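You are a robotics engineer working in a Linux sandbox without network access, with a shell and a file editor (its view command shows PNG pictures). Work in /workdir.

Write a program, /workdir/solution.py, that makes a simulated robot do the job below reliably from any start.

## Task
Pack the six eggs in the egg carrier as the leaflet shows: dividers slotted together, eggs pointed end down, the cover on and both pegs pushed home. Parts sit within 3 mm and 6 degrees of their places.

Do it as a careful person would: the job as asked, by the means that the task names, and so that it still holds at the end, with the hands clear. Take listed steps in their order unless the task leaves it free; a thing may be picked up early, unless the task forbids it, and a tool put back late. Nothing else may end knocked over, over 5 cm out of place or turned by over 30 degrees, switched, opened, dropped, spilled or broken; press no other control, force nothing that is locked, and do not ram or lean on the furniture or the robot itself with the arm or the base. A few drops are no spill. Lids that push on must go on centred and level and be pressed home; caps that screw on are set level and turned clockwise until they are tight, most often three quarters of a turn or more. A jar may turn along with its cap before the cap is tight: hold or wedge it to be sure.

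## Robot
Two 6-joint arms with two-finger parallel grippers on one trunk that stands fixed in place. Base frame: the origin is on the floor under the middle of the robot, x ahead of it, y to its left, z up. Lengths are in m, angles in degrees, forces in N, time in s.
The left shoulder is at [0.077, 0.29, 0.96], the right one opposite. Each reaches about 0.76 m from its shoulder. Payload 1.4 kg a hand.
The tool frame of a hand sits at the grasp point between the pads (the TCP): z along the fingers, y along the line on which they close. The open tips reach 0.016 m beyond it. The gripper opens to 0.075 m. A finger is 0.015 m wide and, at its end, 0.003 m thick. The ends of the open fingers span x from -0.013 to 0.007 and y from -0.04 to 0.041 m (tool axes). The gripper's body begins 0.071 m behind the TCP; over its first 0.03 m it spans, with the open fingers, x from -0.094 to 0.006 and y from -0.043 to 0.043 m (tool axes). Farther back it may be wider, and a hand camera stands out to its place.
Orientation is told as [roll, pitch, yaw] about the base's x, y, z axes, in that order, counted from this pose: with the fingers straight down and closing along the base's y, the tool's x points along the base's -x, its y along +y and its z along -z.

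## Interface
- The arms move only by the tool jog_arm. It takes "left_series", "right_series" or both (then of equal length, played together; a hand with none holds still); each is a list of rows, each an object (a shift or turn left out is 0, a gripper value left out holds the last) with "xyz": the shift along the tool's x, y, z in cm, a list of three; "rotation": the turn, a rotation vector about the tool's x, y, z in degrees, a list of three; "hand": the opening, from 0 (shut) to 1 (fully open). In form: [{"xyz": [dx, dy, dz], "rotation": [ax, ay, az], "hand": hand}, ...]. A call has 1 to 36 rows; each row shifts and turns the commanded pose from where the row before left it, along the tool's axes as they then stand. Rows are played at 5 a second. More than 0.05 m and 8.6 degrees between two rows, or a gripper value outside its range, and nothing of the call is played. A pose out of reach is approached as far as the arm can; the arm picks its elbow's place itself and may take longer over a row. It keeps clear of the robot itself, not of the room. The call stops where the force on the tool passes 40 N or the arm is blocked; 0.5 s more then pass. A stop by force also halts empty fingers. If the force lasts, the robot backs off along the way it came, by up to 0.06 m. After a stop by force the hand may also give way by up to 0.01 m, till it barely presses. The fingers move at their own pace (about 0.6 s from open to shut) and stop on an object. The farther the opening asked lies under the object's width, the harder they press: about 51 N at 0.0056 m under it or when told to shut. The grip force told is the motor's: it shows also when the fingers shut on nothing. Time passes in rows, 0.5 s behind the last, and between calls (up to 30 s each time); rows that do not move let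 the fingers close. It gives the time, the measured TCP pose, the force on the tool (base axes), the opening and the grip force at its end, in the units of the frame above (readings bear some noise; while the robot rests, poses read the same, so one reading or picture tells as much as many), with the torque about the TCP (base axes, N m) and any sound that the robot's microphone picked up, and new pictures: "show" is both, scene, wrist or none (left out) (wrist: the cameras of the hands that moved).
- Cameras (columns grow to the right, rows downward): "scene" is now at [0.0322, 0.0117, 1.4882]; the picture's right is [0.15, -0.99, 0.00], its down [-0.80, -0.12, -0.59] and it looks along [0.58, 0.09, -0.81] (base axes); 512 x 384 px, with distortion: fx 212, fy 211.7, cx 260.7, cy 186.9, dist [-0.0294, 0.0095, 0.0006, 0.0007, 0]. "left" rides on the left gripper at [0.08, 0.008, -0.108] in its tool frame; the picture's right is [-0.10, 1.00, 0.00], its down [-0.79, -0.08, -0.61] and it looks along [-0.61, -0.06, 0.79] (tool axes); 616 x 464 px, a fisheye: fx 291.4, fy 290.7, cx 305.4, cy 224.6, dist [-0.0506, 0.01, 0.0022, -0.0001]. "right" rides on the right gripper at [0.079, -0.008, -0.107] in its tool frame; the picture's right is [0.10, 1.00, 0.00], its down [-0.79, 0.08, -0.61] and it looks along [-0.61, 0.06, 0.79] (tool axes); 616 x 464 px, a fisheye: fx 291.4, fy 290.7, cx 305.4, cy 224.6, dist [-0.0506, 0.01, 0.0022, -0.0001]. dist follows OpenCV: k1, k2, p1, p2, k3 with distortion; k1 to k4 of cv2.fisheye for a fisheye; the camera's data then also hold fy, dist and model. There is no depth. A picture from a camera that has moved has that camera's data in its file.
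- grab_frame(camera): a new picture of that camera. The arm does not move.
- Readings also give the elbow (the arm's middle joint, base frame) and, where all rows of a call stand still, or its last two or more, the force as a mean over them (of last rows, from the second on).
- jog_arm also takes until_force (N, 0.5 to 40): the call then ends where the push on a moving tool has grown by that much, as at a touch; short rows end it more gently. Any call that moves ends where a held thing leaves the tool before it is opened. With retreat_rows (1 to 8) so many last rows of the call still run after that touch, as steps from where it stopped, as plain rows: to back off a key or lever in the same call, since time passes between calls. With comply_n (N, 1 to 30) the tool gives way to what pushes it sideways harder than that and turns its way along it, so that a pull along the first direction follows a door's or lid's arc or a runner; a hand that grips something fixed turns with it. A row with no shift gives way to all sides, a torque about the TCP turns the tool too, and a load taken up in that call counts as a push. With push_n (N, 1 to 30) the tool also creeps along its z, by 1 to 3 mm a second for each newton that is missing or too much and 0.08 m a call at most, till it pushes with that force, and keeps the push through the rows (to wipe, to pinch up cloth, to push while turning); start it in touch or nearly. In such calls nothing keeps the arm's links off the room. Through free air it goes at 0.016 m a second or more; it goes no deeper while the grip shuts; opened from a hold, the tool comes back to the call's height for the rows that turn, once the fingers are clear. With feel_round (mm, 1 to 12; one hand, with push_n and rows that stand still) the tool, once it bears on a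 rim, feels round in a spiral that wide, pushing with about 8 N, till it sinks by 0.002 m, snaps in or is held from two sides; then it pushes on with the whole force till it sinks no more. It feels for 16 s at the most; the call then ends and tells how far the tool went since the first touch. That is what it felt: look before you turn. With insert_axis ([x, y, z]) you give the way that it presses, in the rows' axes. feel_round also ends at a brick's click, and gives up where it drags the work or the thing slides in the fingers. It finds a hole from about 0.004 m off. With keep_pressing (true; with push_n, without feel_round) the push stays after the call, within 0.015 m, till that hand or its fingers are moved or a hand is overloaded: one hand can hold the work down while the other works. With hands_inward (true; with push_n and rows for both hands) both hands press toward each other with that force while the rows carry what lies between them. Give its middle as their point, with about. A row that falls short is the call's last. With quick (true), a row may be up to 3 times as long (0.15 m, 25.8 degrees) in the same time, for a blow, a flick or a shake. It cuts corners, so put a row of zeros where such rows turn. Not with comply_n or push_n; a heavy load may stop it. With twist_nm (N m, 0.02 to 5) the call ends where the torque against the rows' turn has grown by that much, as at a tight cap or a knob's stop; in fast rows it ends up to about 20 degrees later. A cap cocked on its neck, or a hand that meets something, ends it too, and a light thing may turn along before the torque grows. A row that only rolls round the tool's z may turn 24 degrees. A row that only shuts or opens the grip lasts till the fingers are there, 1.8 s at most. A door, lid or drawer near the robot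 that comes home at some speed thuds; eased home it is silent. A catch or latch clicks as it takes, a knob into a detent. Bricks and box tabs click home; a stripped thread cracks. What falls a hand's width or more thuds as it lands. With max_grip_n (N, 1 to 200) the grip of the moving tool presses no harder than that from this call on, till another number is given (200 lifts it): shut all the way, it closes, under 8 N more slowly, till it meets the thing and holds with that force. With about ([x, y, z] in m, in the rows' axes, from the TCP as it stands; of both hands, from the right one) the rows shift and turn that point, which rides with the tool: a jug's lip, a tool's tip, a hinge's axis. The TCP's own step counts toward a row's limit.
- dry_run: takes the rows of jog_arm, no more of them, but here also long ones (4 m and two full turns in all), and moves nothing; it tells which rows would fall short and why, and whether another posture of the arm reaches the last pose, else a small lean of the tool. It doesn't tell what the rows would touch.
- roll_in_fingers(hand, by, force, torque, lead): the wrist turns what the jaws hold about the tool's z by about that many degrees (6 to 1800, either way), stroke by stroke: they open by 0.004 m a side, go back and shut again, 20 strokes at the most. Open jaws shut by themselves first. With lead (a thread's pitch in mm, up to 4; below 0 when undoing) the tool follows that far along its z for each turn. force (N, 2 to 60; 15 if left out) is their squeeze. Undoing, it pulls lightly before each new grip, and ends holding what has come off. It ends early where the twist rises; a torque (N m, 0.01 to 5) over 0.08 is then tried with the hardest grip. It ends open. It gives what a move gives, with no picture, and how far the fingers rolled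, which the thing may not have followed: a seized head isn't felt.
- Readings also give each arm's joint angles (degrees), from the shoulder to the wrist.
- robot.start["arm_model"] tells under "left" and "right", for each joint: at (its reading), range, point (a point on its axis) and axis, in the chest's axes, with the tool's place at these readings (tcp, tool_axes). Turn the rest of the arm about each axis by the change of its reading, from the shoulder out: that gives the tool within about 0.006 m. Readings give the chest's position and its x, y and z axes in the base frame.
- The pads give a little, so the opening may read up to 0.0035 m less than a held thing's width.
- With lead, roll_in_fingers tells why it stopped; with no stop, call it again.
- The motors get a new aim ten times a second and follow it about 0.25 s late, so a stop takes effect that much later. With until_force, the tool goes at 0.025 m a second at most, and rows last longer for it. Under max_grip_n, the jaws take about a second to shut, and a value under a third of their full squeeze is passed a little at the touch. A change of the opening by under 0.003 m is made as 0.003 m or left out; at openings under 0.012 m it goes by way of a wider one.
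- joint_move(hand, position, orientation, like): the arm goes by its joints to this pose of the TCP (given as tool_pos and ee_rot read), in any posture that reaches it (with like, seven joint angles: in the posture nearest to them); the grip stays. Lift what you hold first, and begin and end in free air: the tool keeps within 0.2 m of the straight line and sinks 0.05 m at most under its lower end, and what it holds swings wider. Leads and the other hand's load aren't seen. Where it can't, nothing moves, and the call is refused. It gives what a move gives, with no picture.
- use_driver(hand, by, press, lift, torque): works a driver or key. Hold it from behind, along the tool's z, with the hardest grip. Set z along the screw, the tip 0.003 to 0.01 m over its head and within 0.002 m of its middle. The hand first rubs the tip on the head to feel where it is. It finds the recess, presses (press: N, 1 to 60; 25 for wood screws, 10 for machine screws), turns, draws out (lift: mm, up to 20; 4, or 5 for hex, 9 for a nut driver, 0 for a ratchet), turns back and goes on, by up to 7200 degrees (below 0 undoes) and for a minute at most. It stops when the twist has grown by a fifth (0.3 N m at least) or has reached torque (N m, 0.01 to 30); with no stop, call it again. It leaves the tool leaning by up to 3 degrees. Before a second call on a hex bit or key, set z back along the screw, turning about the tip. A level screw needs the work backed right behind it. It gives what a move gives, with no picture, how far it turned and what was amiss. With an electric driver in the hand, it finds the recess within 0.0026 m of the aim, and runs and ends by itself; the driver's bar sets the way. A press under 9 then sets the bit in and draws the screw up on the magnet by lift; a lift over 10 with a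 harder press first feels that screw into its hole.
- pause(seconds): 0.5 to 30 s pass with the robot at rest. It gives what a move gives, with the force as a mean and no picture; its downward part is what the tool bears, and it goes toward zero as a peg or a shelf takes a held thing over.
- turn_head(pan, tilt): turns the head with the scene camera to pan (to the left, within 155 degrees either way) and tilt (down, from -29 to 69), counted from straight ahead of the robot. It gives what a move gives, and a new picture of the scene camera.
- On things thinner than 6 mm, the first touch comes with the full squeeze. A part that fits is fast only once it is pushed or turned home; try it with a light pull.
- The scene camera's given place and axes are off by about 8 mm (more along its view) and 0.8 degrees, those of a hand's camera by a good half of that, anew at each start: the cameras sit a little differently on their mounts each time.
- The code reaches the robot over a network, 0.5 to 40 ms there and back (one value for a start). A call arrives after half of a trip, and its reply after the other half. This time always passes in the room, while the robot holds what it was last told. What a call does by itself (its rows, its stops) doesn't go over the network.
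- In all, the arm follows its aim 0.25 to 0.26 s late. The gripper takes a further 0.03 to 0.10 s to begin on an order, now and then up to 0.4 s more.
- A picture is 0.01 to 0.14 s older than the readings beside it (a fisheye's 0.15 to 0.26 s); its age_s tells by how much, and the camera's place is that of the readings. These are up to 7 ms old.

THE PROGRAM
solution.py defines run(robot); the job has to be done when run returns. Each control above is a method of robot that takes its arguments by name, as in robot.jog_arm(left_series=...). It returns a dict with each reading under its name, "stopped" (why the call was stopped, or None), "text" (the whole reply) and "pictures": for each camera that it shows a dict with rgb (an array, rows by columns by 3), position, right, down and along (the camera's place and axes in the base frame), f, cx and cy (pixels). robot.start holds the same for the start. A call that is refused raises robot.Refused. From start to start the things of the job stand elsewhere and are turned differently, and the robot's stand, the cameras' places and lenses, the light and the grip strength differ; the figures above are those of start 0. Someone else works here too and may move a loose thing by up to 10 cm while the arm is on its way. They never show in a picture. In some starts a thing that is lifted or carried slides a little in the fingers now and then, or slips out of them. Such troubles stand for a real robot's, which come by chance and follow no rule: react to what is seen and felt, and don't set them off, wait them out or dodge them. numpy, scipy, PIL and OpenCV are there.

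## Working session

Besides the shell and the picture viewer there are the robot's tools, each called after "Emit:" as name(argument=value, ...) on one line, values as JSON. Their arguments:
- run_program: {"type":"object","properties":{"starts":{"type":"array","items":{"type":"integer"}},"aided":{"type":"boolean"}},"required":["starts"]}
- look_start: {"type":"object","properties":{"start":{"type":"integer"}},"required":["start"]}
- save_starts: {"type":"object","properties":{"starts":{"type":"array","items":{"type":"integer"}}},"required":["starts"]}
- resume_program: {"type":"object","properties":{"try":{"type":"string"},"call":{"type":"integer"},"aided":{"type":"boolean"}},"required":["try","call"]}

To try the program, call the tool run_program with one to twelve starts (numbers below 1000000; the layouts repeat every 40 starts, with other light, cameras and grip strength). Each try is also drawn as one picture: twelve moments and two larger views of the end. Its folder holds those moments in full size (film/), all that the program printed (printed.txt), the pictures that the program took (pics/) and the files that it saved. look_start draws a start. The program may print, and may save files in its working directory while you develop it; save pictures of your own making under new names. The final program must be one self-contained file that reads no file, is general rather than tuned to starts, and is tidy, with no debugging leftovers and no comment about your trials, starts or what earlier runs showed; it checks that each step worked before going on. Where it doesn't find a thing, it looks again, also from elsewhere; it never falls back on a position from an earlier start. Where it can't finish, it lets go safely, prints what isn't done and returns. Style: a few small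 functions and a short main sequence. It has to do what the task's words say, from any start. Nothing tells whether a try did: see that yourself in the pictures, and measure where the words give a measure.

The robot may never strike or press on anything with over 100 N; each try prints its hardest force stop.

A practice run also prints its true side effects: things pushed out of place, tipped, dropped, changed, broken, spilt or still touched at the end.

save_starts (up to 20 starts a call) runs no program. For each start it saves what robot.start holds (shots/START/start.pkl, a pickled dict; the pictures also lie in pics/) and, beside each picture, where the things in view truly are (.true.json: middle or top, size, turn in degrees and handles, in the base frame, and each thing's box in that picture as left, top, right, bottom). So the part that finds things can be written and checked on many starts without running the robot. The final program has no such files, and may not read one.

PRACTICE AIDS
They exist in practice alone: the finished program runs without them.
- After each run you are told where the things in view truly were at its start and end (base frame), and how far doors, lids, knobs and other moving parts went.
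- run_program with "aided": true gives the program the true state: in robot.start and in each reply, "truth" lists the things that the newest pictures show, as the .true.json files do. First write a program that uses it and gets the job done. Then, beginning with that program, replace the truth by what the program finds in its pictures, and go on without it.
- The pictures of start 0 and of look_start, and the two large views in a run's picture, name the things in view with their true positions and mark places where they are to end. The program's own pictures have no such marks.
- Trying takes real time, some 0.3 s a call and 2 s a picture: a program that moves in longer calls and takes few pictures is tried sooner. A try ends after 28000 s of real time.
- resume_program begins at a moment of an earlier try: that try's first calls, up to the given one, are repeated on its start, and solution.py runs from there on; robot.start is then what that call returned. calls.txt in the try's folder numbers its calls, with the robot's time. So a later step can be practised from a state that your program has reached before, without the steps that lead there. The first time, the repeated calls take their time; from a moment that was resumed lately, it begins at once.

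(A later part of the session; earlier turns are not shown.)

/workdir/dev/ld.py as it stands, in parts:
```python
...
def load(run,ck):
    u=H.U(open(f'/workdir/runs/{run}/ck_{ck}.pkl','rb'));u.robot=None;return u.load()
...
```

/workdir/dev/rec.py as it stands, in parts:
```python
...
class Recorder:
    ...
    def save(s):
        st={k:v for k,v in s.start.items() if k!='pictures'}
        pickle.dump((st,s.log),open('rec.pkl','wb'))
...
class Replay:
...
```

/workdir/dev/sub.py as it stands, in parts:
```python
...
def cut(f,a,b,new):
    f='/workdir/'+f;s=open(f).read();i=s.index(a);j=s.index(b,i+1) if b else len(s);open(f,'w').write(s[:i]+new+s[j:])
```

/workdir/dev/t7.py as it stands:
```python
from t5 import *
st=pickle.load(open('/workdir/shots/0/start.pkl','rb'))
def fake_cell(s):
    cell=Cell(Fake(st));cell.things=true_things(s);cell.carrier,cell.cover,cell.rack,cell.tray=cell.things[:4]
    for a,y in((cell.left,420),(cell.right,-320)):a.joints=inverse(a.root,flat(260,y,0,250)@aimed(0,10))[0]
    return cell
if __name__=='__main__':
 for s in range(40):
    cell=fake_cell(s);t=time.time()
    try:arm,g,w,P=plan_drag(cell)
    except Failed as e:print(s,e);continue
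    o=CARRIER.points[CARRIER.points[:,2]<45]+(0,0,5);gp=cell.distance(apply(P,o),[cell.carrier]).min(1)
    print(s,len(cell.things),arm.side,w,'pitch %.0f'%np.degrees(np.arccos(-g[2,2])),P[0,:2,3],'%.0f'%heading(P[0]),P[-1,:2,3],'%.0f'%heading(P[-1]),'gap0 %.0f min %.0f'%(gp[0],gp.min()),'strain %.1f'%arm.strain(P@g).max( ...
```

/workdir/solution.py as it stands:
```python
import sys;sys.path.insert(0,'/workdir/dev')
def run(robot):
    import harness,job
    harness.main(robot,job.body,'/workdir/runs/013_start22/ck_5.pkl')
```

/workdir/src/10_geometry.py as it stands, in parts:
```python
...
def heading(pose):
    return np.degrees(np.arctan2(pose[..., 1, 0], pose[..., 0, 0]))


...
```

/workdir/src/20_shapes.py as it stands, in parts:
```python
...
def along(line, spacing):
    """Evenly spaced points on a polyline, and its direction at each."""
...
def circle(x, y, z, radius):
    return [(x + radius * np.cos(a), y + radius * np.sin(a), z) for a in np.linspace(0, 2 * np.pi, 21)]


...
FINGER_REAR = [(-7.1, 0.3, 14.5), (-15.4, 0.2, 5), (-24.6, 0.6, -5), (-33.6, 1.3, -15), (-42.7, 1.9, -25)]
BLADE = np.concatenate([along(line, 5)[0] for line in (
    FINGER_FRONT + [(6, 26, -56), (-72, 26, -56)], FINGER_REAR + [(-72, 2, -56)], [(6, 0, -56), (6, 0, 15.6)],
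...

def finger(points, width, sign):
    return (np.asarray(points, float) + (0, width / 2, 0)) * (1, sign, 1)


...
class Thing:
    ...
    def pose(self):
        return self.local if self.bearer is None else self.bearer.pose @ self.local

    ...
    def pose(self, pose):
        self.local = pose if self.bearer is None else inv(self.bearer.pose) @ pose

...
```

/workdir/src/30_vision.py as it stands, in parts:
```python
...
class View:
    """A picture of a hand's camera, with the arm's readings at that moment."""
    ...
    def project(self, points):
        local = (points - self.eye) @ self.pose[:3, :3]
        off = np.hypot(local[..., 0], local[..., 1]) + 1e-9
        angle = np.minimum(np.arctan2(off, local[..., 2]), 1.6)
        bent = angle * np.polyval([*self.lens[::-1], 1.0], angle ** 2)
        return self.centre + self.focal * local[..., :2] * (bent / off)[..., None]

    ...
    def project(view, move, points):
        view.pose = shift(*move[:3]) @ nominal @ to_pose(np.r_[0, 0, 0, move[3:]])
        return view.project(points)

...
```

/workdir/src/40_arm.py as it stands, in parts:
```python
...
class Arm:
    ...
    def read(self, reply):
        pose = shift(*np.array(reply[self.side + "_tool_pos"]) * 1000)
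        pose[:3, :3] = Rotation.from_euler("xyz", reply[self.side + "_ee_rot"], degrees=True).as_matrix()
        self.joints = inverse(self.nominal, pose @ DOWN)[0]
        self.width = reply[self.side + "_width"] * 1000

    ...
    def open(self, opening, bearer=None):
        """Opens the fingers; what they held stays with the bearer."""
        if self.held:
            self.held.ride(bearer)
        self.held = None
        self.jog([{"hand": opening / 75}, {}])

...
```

```bash
cd /workdir; cat dev/harness.py dev/mk.sh dev/job.py dev/tr.py dev/dbg.py dev/ld.py
```

```text
"""Dev harness: runs the real code with logging, overlays and checkpoints."""
import lib,os,pickle,time,traceback,sys
from lib import *
from rec import Recorder
SH={k:getattr(lib,k) for k in('CARRIER','COVER','PEG','TRAY','EGG','LONG','SHORT')}
class P(pickle.Pickler):
    def persistent_id(s,o):
        if isinstance(o,Recorder):return 'robot'
        for k,v in SH.items():
            if o is v:return k
class U(pickle.Unpickler):
    robot=None
    def persistent_load(s,k):return s.robot if k=='robot' else SH[k]
R=None;depth=0;IM=[]
def n():return len(R.log)
LOG=None
def log(*a):
    global LOG
    if LOG is None:LOG=open('log.txt','w')
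    print('%4d'%n(),'  '*depth,*a,file=LOG,flush=True)
def f3(v):return '['+' '.join('%.1f'%x for x in v)+']'
def checkpoint(cell,name):
    with open(f'ck_{name}.pkl','wb') as f:P(f).dump(cell)
    log('CHECKPOINT',name)
def wrap(name,after=None,before=None,obj=lib):
    fn=getattr(obj,name)
    def w(*a,**k):
        global depth
        st=before(*a,**k) if before else None
        depth+=1
        try:r=fn(*a,**k)
        except Failed as e:
            depth-=1
            if not hasattr(e,'told'):e.told=1;log('FAILED in',name,':',e)
            raise
        depth-=1
        if after:after(st,r,*a,**k)
        return r
    setattr(obj,name,w)
last={}
def instrument():
    loc=lib.locate
    def locate(view,thing,*a,**k):
        r=loc(view,thing,*a,**k);last['score']=r;last['pose']=thing.pose;return r
    lib.locate=locate
    see=lib.see
    def see2(cell,view,thing,*a,**k):
        p=thing.pose
        try:return see(cell,view,thing,*a,**k)
        finally:
            t=thing.copy();t.pose=last['pose']
            log('see',view.arm.side[0],thing.name,'%.2f'%last['score'],'moved',f3(between(p,t.pose)))
            im=draw(view,[t],cell.things,sc=1.0,text='%d %s %.2f'%(n(),thing.name,last['score']))
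            os.makedirs('dbg',exist_ok=True);Image.fromarray(im).save('dbg/%04d_%s_%s.jpg'%(n(),view.arm.side[0],thing.name),quality=88)
    lib.see=see2
    wrap('slide',lambda st,r,arm,goal,*a,**k:log('slide',arm.side[0],'%d calls'%(n()-st[0]),'way',f3(between(st[1],goal)[:3]),'err',f3(between(goal,arm.pose)),'lead',f3(arm.lead[:3])),lambda arm,*a,**k:(n(),arm.pose),lib.Arm)
    wrap('shut',lambda st,r,arm,*a,**k:log('shut',arm.side[0],'%.1f'%arm.width),None,lib.Arm)
    wrap('travel',lambda st,r,cell,arm,goal,*a,**k:log('travel',arm.side[0],f3(goal[:3,3]),'q',arm.joints.round()),None,lib.Cell)
    wrap('inspect',lambda st,r,cell,arm,t,*a,**k:log('=>',t.name,f3((inv(cell.carrier.pose)@t.pose)[:3,3]),'ypr',f3(Rotation.from_matrix((inv(cell.carrier.pose)@t.pose)[:3,:3]).as_euler('ZYX',degrees=True)),*(('grip',f3(t.local[:3,3])) if arm.held else ()),'F',f3(R.log[-3 if R.log[-2][0]=='grab_frame' else -2][2][arm.side+'_force'])))
    for nm in('take','put','refind','approve','cheapest','push_peg_home'):
        if hasattr(lib,nm):wrap(nm,None,lambda *a,nm=nm,**k:log(nm.upper(),*[x.name for x in a if isinstance(x,Thing)]))
def main(robot,body,resume=None):
    global R
    R=Recorder(robot);instrument();t=time.process_time()
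    try:
        if resume:
            u=U(open(resume,'rb'));u.robot=R;cell=u.load()
        else:cell=None
        body(R,cell)
    except Exception as e:traceback.print_exc(file=LOG);print("EXC",repr(e))
    finally:R.save();print('cpu %.0f'%(time.process_time()-t))
#!/bin/bash
# mk.sh [run ck]
R=None; [ -n "$1" ] && R="'/workdir/runs/$1/ck_$2.pkl'" && grep "CHECKPOINT $2\$" /workdir/runs/$1/log.txt
cat > /workdir/solution.py <<F
import sys;sys.path.insert(0,'/workdir/dev')
def run(robot):
    import harness,job
    harness.main(robot,job.body,$R)
F
import lib,harness as H
from lib import *
def body(robot,cell):
    if cell is None:cell=Cell(robot);cell.at=0
    while cell.at<len(STEPS):
        name,step=STEPS[cell.at];H.log('#####',name);lib.complete(cell,step);cell.at+=1
        if cell.at==1:H.log(*[t.name[:3]+H.f3(t.pose[:3,3]) for t in cell.things])
        H.checkpoint(cell,str(cell.at))
    for arm in cell.arms:cell.park(arm)
"""true poses of parts relative to the carrier, from the last aided frame that shows them"""
import pickle,sys,numpy as np
st,log=pickle.load(open(f'/workdir/runs/{sys.argv[1]}/rec.pkl','rb'));pat=sys.argv[2] if sys.argv[2:] else '';prev={}
for i,(n,k,d) in enumerate(log):
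    T=d.get('truth') or []
    if n!='grab_frame':continue
    C=[t for t in T if t['name']=='egg carrier']
    if not C:continue
    c=np.array(C[0]['centre'])*1000;a=np.radians(C[0]['yaw']);R=np.array([[np.cos(a),np.sin(a),0],[-np.sin(a),np.cos(a),0],[0,0,1]])
    r=[]
    for t in T:
        p=R@(np.array(t['centre'])*1000-(c[0],c[1],740))
        if t is not C[0] and pat in t['name'] and abs(p[0])<150 and abs(p[1])<75:r.append('%s(%.0f,%.0f,%.0f t%s y%.0f)'%(t['name'].split()[-1][:3],*p,t.get('tilt'),t['yaw']-C[0]['yaw']))
    s=' '.join(r)
    if s!=prev and r:print(i+1,s)
    prev=s
import sys,glob,os
from PIL import Image
import numpy as np
run,cols=sys.argv[1],int(sys.argv[2]);fs=[]
for a in sys.argv[3:]:
    if '-' in a and a[0].isdigit():
        lo,hi=a.split('-');hi,_,pat=hi.partition(':');fs+=[f for f in sorted(glob.glob(f'/workdir/runs/{run}/dbg/*{pat}*.jpg')) if int(lo)<=int(os.path.basename(f)[:4])<=int(hi)]
    else:fs+=sorted(glob.glob(f'/workdir/runs/{run}/dbg/*{a}*.jpg'))
ims=[Image.open(f) for f in fs];w,h=ims[0].size
W=Image.new('RGB',(w*cols,h*((len(ims)+cols-1)//cols)))
for i,m in enumerate(ims):W.paste(m,((i%cols)*w,(i//cols)*h))
if W.size[0]>1900:W=W.resize((1900,int(W.size[1]*1900/W.size[0])),Image.LANCZOS)
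W.save('/workdir/pics/m.png');print(len(ims))
from lib import *
import harness as H
def load(run,ck):
    u=H.U(open(f'/workdir/runs/{run}/ck_{ck}.pkl','rb'));u.robot=None;return u.load()
def views(run,cell,want=None):
    r=Replay(f'/workdir/runs/{run}');V={};k=0
    for i,(n,kw,d) in enumerate(r.log):
        if 'left_width' in d:cell.left.read(d);cell.right.read(d)
        for c,p in d['pictures'].items():
            if want is None or i+1 in want:
                p=dict(p,rgb=np.array(Image.open(r.files[k]).convert('RGB')));a=getattr(cell,c);V[i+1]=View(a,p,cell.other(a));V[i+1].truth=d.get('truth')
            k+=1
    return V
```

```bash
cd /workdir && cat dev/sub.py dev/t8.py dev/lib.py && PYTHONPATH=dev python3 - <<'E'
from sub import *
s=open('src/20_shapes.py').read()
a=s.index('BLADE = np.concatenate'); b=s.index('def finger(points')
new='''

def finger_surface(sections):
    """Points on a stretch of finger whose cross sections are given as (z, x of the rear edge, thickness)."""
    rings = [[(6, 0, z), (6, thick, z), (rear, thick, z), (rear, 0, z)] for z, rear, thick in along(sections, 6)[0]]
    rings += [[(6, 0, z), (6, thick, z), (rear, thick, z), (rear, 0, z)] for z, rear, thick in sections[:1]]
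    return np.concatenate([np.r_[ring, along(ring, 8)[0]] for ring in rings])


BLADE = finger_surface([(15.6, -8.5, 3), (14.5, -8.5, 3.1), (2, -18.2, 5.4), (-11, -30, 7.6), (-28, -45.5, 14.7)])
HEEL = finger_surface([(-28, -46, 15.5), (-36, -55, 20), (-43, -70, 23), (-47.5, -93, 28), (-70, -93, 28)])


'''
open('src/20_shapes.py','w').write(s[:a].rstrip('\n')+'\n'+new+s[b:])
E
cd dev && python3 -c "
from lib import *
print(len(BLADE),len(HEEL))"
```

```text
def sub(f,a,b):
    f='/workdir/'+f;s=open(f).read();assert s.count(a)==1,(f,a,s.count(a));open(f,'w').write(s.replace(a,b))
def cut(f,a,b,new):
    f='/workdir/'+f;s=open(f).read();i=s.index(a);j=s.index(b,i+1) if b else len(s);open(f,'w').write(s[:i]+new+s[j:])
from t7 import *
def desc(arm,T):
    q,sp=inverse(arm.root,T);return '%s t%d s%d r%d'%(arm.side[0],np.degrees(np.arccos(min(1,-T[2,2]))),q[5],sp)
def plan_all(s,show='dec'):
    cell=fake_cell(s);C=cell.carrier;C.pose=plan_drag(cell)[3][-1];r=['%d (%d,%d,%d)'%(s,*C.pose[:2,3],heading(C.pose))]
    for slot,seat in enumerate((shift(z=20.),shift(31,0,20)@turn('z',90.),shift(-31,0,20)@turn('z',90.))):
        d=Thing('divider',*RACK_SLOTS[slot],cell.rack);arm,g,seat=plan_divider(cell,d,seat)
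        if 'd' in show:r.append(desc(arm,d.pose@g)+' roll%d'%np.degrees(np.arcsin(g[1,2])))
        cell.rack.shape=rack_shape(range(slot+1,3));cell.things.append(Thing('divider',d.shape,seat,C))
    for cup in sorted(CUPS,key=lambda c:-norm(apply(C.pose,np.array([(*c,0.)]))[0]-cell.right.root)):
        loose=[e for e in cell.all('egg') if e.bearer is None]
        near={a:min(loose,key=lambda e:norm(e.middle-a.root)+norm(e.middle-C.middle)) for a in cell.arms}
        c,arm,g,seat=min([plan_egg(cell,a,near[a],cup) for a in cell.arms],key=lambda p:p[0]);e=near[arm]
        if 'e' in show:r.append('%s%d c%d g%.0f y%d'%(arm.side[0],.5+np.degrees(np.arccos(min(1,-g[2,2]))),c,cell.gap(arm,C.pose@seat@g,45,[e]),heading(seat@g)%90))
        e.bearer,e.local=C,seat
    arm,g,seat=plan_cover(cell)
    if 'c' in show:r.append(desc(arm,cell.cover.pose@g)+' > '+desc(arm,C.pose@seat@g))
    cell.cover.bearer,cell.cover.local=C,seat
    return cell,r
if __name__=='__main__':
  for s in map(int,sys.argv[2:]) if sys.argv[2:] else range(40):
    try:print(' | '.join(plan_all(s,sys.argv[1])[1]))
    except Failed as e:print(s,e)
import glob,pickle,time,json,sys,os
from PIL import Image
exec(''.join(open(f).read() for f in sorted(glob.glob('/workdir/src/*.py'))),globals())
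np.set_printoptions(precision=2,suppress=True,linewidth=200)
class Fake:
    def __init__(s,start):s.start=start
def draw(view,things,others=(),sc=1.5,crop=(0,0,616,350),text=''):
    im=cv2.resize(view.rgb,None,fx=sc,fy=sc,interpolation=cv2.INTER_CUBIC)
    im=255*np.clip(im/(view.arm.white.mean()*1.45 if view.arm.white is not None else 255),0,1)**.8
    im*=cv2.resize(view.free,(im.shape[1],im.shape[0]),interpolation=0)[...,None]*.25+.75;im=im.astype(np.uint8);allp=[]
    for t in things:
        P,D=view.outline(t,others)
        if len(P)==0:continue
        uv=view.project(P);o=view.find_edges(uv,view.normals(P,D),2);allp.append(uv)
        for (u,v),e in zip(uv,o):cv2.circle(im,(int((u+.5)*sc*4-2),int((v+.5)*sc*4-2)),4,(0,255,0) if abs(e)<1.1 else (0,120,255),-1,cv2.LINE_AA,2)
    if crop is None:
        c=allp[0].mean(0);crop=(c[0]-75,c[1]-55,c[0]+75,c[1]+55)
    im=np.ascontiguousarray(im[max(0,int(crop[1]*sc)):int(crop[3]*sc),max(0,int(crop[0]*sc)):int(crop[2]*sc)][::-1,::-1])
    cv2.putText(im,text,(3,14),0,.45,(255,255,0));return im
def sheet(ims,cols,out='/workdir/pics/m.png'):
    h=max(i.shape[0] for i in ims);w=max(i.shape[1] for i in ims)
    W=np.zeros((h*((len(ims)+cols-1)//cols),w*cols,3),np.uint8)
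    for i,m in enumerate(ims): W[(i//cols)*h:(i//cols)*h+m.shape[0],(i%cols)*w:(i%cols)*w+m.shape[1]]=m
    Image.fromarray(W).save(out)
from rec import *
from truth import things as truth
def views_of(folder):
    """All views of a recorded run, without re-running the program."""
    r=Replay(folder);cell=Cell(r);V=[]
    while r.n<len(r.log):
        n,k,d=r.log[r.n];d=getattr(r,n)(**k)
        if 'left_width' in d:cell.left.read(d);cell.right.read(d)
        for c,p in d['pictures'].items():
            a=getattr(cell,c);V.append(View(a,p,cell.other(a)));V[-1].n=r.n
    return cell,V
def prep(folder):
    cell,V=views_of(folder)
    for a,W in((cell.left,V[:4]),(cell.right,V[4:8])):a.white=measure_table_colour(W);fit_mount(a,W)
    for v in V:v.refresh()
    return cell,V
120 280
```

```bash
cd /workdir && PYTHONPATH=dev python3 - <<'E'
from sub import *
cut('src/20_shapes.py','def finger_surface','BLADE =','''def finger_surface(sections):
    """Points on a stretch of finger whose cross sections are given as (z, x of the rear edge, thickness)."""
    rings = [[(6, 0, z), (6, thick, z), (rear, thick, z), (rear, 0, z)]
             for z, rear, thick in [sections[0], *along(sections, 7.5)[0]]]
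    return np.concatenate([np.r_[ring, along(ring[1:3], 9)[0], along(ring[2:], 9)[0]] for ring in rings])


''')
E
cd dev && python3 -c "
from lib import *
print(len(BLADE),len(HEEL))"; cd .. ; dev/mk.sh 013_start22 5
```

```text
75 169
 411  CHECKPOINT 5
```

Emit:
resume_program(try="013_start22", call=411, aided=true)

```text
start 22: the program ran to its end; ended at 457 s after 74 calls; force stops 0; side effects: none; picture: runs/015_start22/film.png
truly, at the start (base frame, m): egg carrier middle [0.358, 0.151, 0.791], turned -139.0 degrees; long divider middle [0.41, 0.44, 0.76], turned -90.0 degrees; short divider middle [0.46, 0.44, 0.76], turned -90.0 degrees; short divider middle [0.51, 0.44, 0.76], turned -90.0 degrees; brown egg middle [0.247, -0.075, 0.774], turned -90.0 degrees; brown egg middle [0.419, -0.053, 0.768], turned 170.0 degrees; brown egg middle [0.247, -0.15, 0.774], turned -90.0 degrees; brown egg middle [0.322, -0.15, 0.774], turned -90.0 degrees; brown egg middle [0.247, -0.225, 0.774], turned -90.0 degrees; brown egg middle [0.322, -0.225, 0.774], turned -90.0 degrees; carrier cover middle [0.293, 0.431, 0.768], turned 80.0 degrees; locking peg middle [0.505, -0.024, 0.75], turned -166.0 degrees; locking peg middle [0.411, -0.219, 0.75], turned 103.0 degrees; leaflet middle [0.708, 0.038, 0.873], turned -84.0 degrees
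truly, at the end (base frame, m): egg carrier middle [0.329, 0.089, 0.791], turned -90.0 degrees; long divider middle [0.329, 0.089, 0.772], turned 91.0 degrees; short divider middle [0.328, 0.12, 0.772], turned -180.0 degrees; short divider middle [0.33, 0.058, 0.772], turned 1.0 degrees; brown egg middle [0.359, 0.151, 0.774], turned -33.0 degrees; brown egg middle [0.419, -0.053, 0.768], turned 170.0 degrees; brown egg middle [0.247, -0.15, 0.774], turned -90.0 degrees; brown egg middle [0.322, -0.15, 0.774], turned -90.0 degrees; brown egg middle [0.247, -0.225, 0.774], turned -90.0 degrees; brown egg middle [0.322, -0.225, 0.774], turned -90.0 degrees; carrier cover middle [0.293, 0.431, 0.768], turned 80.0 degrees; locking peg middle [0.505, -0.024, 0.75], turned -166.0 degrees; locking peg middle [0.411, -0.219, 0.75], turned 103.0 degrees
EXC Lost('the egg is not where it was')
cpu 4
```

```bash
cd /workdir && cat runs/015_start22/log.txt | cut -c1-200; python3 dev/tr.py 015_start22 egg; python3 dev/dbg.py 015_start22 3 30-80
```

```text
   0  ##### egg 1 of 6
   0  CHEAPEST egg
   0  TAKE egg
   1    travel r [260.0 -320.0 990.0] q [ -4. -19. 117.  68.   1.   7.]
   2    travel l [243.1 -68.5 836.8] q [-62.  37.  89.  46.  -1.   0.]
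   4    see l egg 0.92 moved [1.1 -3.6 2.4 -0.0 -0.0 -0.0]
  10    slide l 6 calls way [2.4 -6.3 -26.6] err [1.1 0.2 0.3 -0.1 -0.0 0.2] lead [1.2 -2.4 0.7]
  12    see l egg 0.86 moved [-0.4 0.1 1.2 -0.1 -0.0 0.0]
  17    slide l 5 calls way [0.3 -1.5 -21.4] err [-0.2 -0.0 -0.3 0.1 -0.1 -0.1] lead [-0.1 -1.1 -1.6]
  19    see l egg 0.74 moved [-0.4 0.1 0.2 -0.1 -0.1 0.0]
  20    shut l 41.9
  23  slide l 3 calls way [0.0 0.0 20.0] err [-0.7 1.2 -0.4 0.2 0.1 -0.0] lead [1.3 -3.9 6.2]
  23  PUT
  24    travel l [357.9 151.0 844.9] q [-25.  22. 111.  40.   4.  23.]
  26      see l carrier 0.89 moved [2.0 1.5 -1.3 -0.1 0.0 0.0]
  26      see l egg 0.89 moved [2.5 -0.0 1.5 -0.3 -7.5 -0.0]
  26    => egg [60.1 -30.2 65.1] ypr [-30.1 -3.6 -6.6] grip [4.0 -0.1 38.3] F [-1.0 0.5 0.1]
  31    slide l 5 calls way [5.9 1.7 -16.9] err [0.2 -0.2 0.1 -0.0 -0.1 -0.0] lead [1.7 -0.6 2.3]
  33      see l carrier 0.83 moved [-0.8 -0.2 0.6 -0.1 0.1 -0.1]
  33    => egg [62.2 -31.9 47.4] ypr [-29.9 -0.1 -0.0] grip [4.2 -0.0 38.3] F [-1.8 0.5 -0.2]
  44    slide l 11 calls way [-0.9 -0.2 -29.4] err [-0.0 0.0 -0.6 -0.1 -0.1 -0.1] lead [-0.2 -0.8 0.7]
  46      see l carrier 0.82 moved [0.2 -0.4 -0.1 0.1 -0.1 -0.2]
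  46    => egg [62.5 -30.6 17.5] ypr [-29.8 0.2 -0.1] grip [4.1 -0.0 38.2] F [-0.5 0.0 -0.4]
  49    slide l 3 calls way [0.3 -0.6 -11.5] err [0.1 -0.1 0.6 -0.2 0.1 0.3] lead [0.1 -0.5 0.3]
  51      see l carrier 0.76 moved [-0.2 -0.3 -0.4 -0.1 0.0 0.1]
  51    => egg [62.0 -31.4 7.3] ypr [-29.8 0.2 0.1] grip [4.0 -0.0 38.1] F [-0.2 -0.6 0.4]
  60    slide l 7 calls way [0.0 0.0 45.0] err [0.8 0.3 1.0 0.1 0.2 0.2] lead [1.6 -1.6 3.7]
  62      see l carrier 0.85 moved [-0.2 0.5 0.7 0.0 0.0 0.0]
  62      see l egg 0.81 moved [0.0 -0.4 -1.4 0.0 -0.1 0.0]
  62    => egg [61.8 -31.6 5.7] ypr [-29.8 0.2 -0.0] F [-0.4 0.1 -0.8]
  62  APPROVE egg
  62  CHECKPOINT 6
  62  ##### egg 2 of 6
  62  CHEAPEST egg
  62  TAKE egg
  63    travel l [260.0 420.0 990.0] q [ 28.  -5. 107.  73.  -5. -27.]
  64    travel r [235.2 -144.4 834.2] q [ 49.  -2. 140.  35. -22. -81.]
  66    see r egg 0.67 moved [0.8 1.9 2.4 -0.0 -0.0 0.0]
  72    slide r 6 calls way [4.3 -1.7 -26.1] err [-0.7 -0.8 -0.4 -0.3 0.3 0.2] lead [-0.6 -1.5 -1.3]
  74    see r egg 0.18 moved [-0.0 -0.8 0.4 0.0 -0.0 -0.0]
  74  FAILED in take : the egg is not where it was
Traceback (most recent call last):
  File "/workdir/dev/harness.py", line 69, in main
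    body(R,cell)
    ~~~~^^^^^^^^
  File "/workdir/dev/job.py", line 6, in body
    name,step=STEPS[cell.at];H.log('#####',name);lib.complete(cell,step);cell.at+=1
                                                 ~~~~~~~~~~~~^^^^^^^^^^^
  File "<string>", line 1369, in complete
  File "<string>", line 1270, in pack_egg
  File "/workdir/dev/harness.py", line 31, in w
    try:r=fn(*a,**k)
          ~~^^^^^^^^
  File "<string>", line 1086, in take
  File "/workdir/dev/harness.py", line 49, in see2
    try:return see(cell,view,thing,*a,**k)
               ~~~^^^^^^^^^^^^^^^^^^^^^^^^
  File "<string>", line 1041, in see
lib.Lost: the egg is not where it was
26 egg(-61,26,92 t0 y60)
33 egg(-63,32,74 t7 y60)
46 egg(-63,30,44 t7 y60)
51 egg(-62,31,34 t7 y60)
62 egg(-62,30,34 t0 y57)
7
```

View /workdir/pics/m.png

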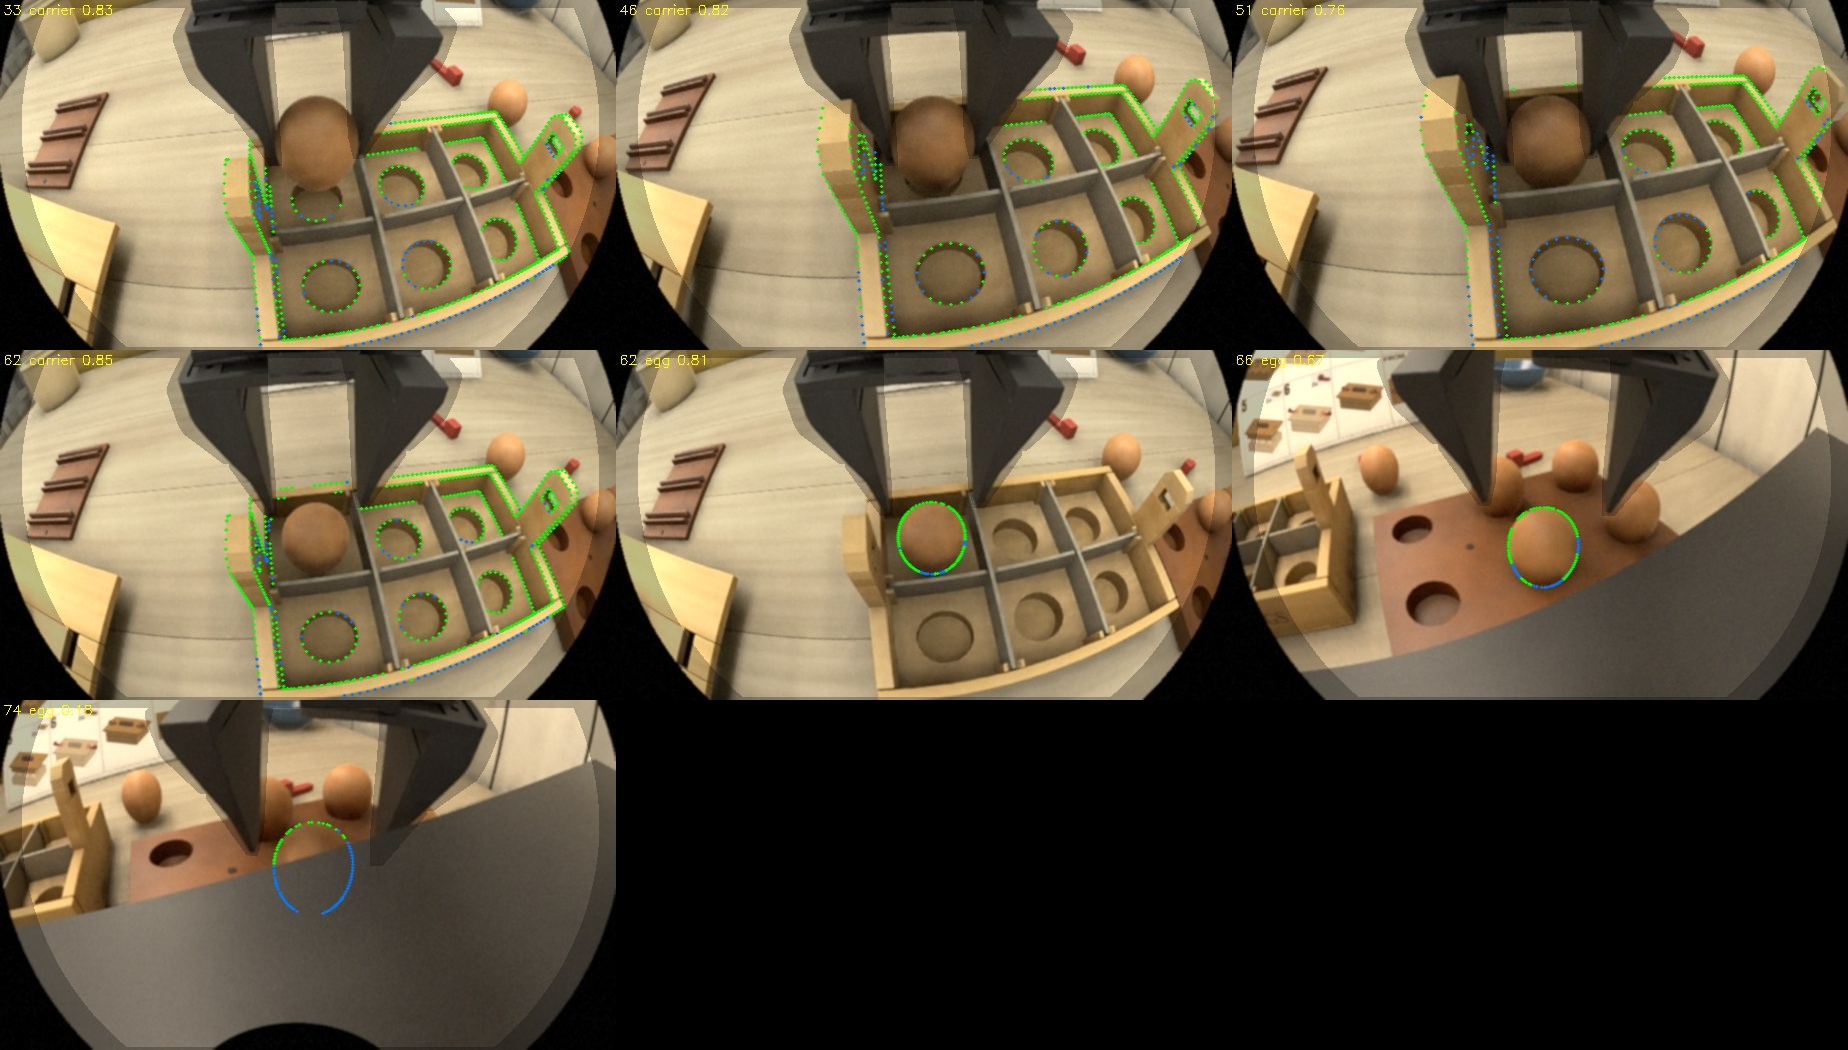

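```bash
cd /workdir && ls runs/015_start22/film | head -20; cd dev && python3 - <<'E'
from ld import *
cell=load('015_start22',6)
r=Replay('/workdir/runs/015_start22');print(len(r.files),sum(len(d['pictures']) for n,k,d in r.log))
import pickle
for i,(n,kw,d) in enumerate(r.log):
    if 'left_width' in d:cell.left.read(d);cell.right.read(d)
    if i+1 in(66,74):
        a=cell.right;p=dict(d['pictures']['right'],rgb=np.zeros((464,616,3)));v=View(a,p);print(i+1,v.eye,heading(a.pose@DOWN))
        # edge pixels (flipped picture coordinates)
        px={66:[(1300-1232,668-350),(1500-1232,622-350),(1700-1232,518-350)],74:[(50,910-700),(200,877-700),(500,803-700)]}[i+1]
        for u,w in px:
            uv=np.array([615-u,349-w],float)
            x=least_squares(lambda x:v.project(v.eye+v.pose[:3,:3]@np.r_[x,1.])-uv,[0,0]).x
            dr=v.pose[:3,:3]@np.r_[x,1.];print('  dir',dr/norm(dr),'dx/dz',dr[0]/dr[2])
E
```

```text
00_387s.png
01_387s.png
02_410s.png
03_410s.png
04_410s.png
05_433s.png
06_433s.png
07_456s.png
08_456s.png
09_456s.png
10_457s.png
11_457s.png
11 10
66 [138.03 -83.72 906.4 ] -34.406569563411416
  dir [ 0.41  0.54 -0.73] dx/dz -0.5569937518812557
  dir [ 0.48 -0.14 -0.87] dx/dz -0.5521522674235885
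  dir [ 0.3  -0.79 -0.54] dx/dz -0.5660198527960268
74 [141.41 -85.66 879.53] -33.90129492121203
  dir [ 0.67  0.5  -0.54] dx/dz -1.2366139832134688
  dir [ 0.77 -0.04 -0.63] dx/dz -1.2182588524728901
  dir [ 0.32 -0.9  -0.31] dx/dz -1.0181342889767107
```

View /workdir/runs/015_start22/film.png

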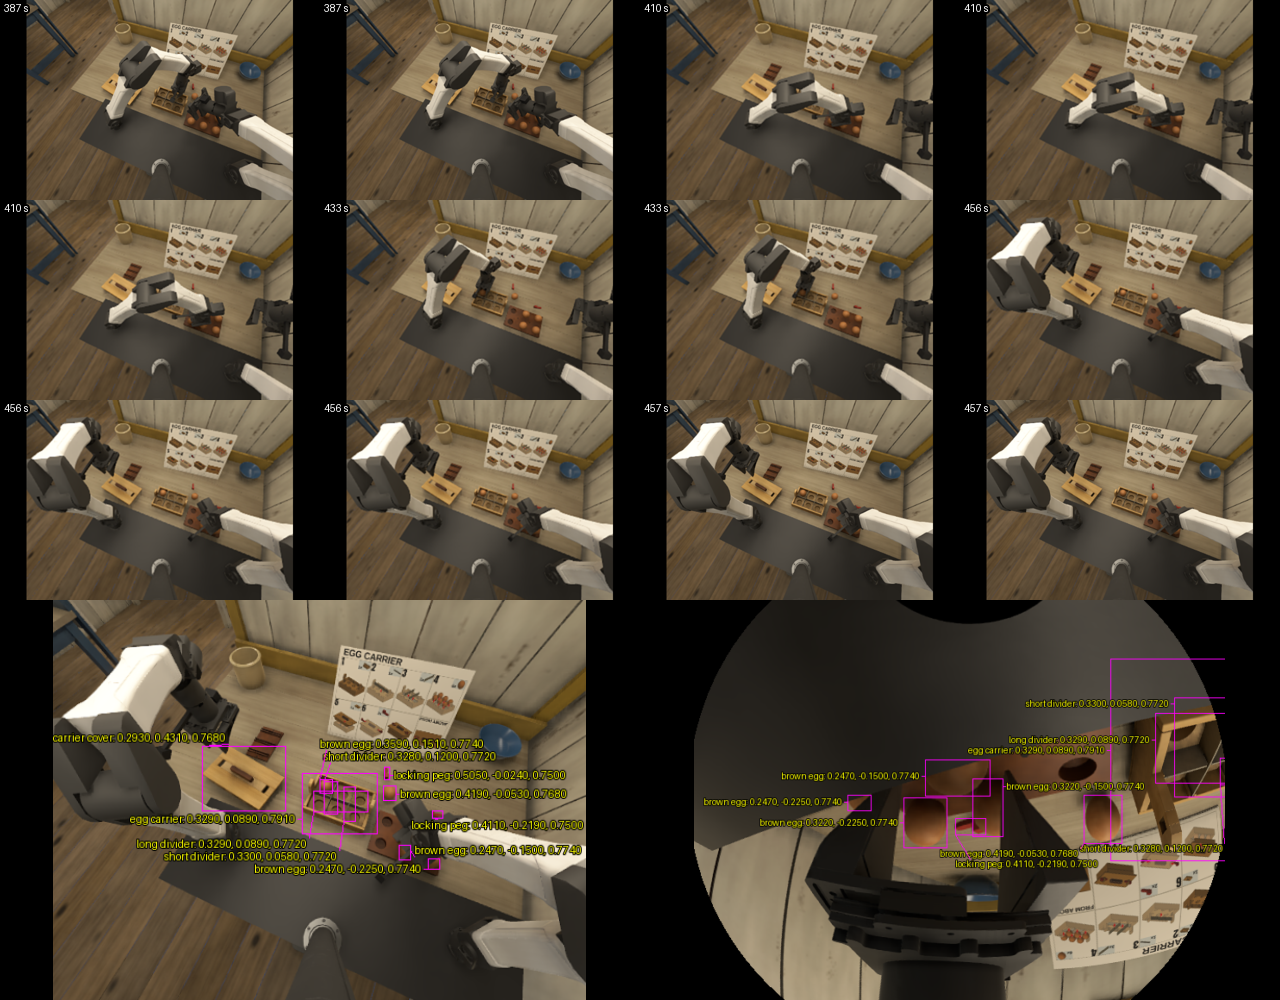

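```bash
cd /workdir && ls shots | wc -l; cat > dev/deck.py <<'E'
import pickle,numpy as np,cv2,sys
from PIL import Image
ims=[]
for s in (0,7,22,31):
    st=pickle.load(open(f'/workdir/shots/{s}/start.pkl','rb'));p=st['pictures']['scene']
    R=np.array([p['right'],p['down'],p['along']]);K=np.array([[p['f'],0,p['cx']],[0,p['fy'],p['cy']],[0,0,1]])
    im=cv2.resize(p['rgb'],None,fx=1.7,fy=1.7,interpolation=cv2.INTER_CUBIC)
    for x,z,c in((162,862,(0,255,0)),):
        P=np.array([(x,y,z) for y in range(-500,501,25)])/1000.
        uv=cv2.projectPoints((P-p['position'])@R.T,np.zeros(3),np.zeros(3),K,np.array(p['dist']))[0][:,0]*1.7
        for (u,v),q in zip(uv,P):cv2.circle(im,(int(u),int(v)),2 if round(q[1]*1000)%100 else 4,c,-1)
    ims.append(im[250:])
Image.fromarray(np.vstack([np.hstack(ims[:2]),np.hstack(ims[2:])])).save('/workdir/pics/m.png')
E
python3 dev/deck.py
```

```text
40
```

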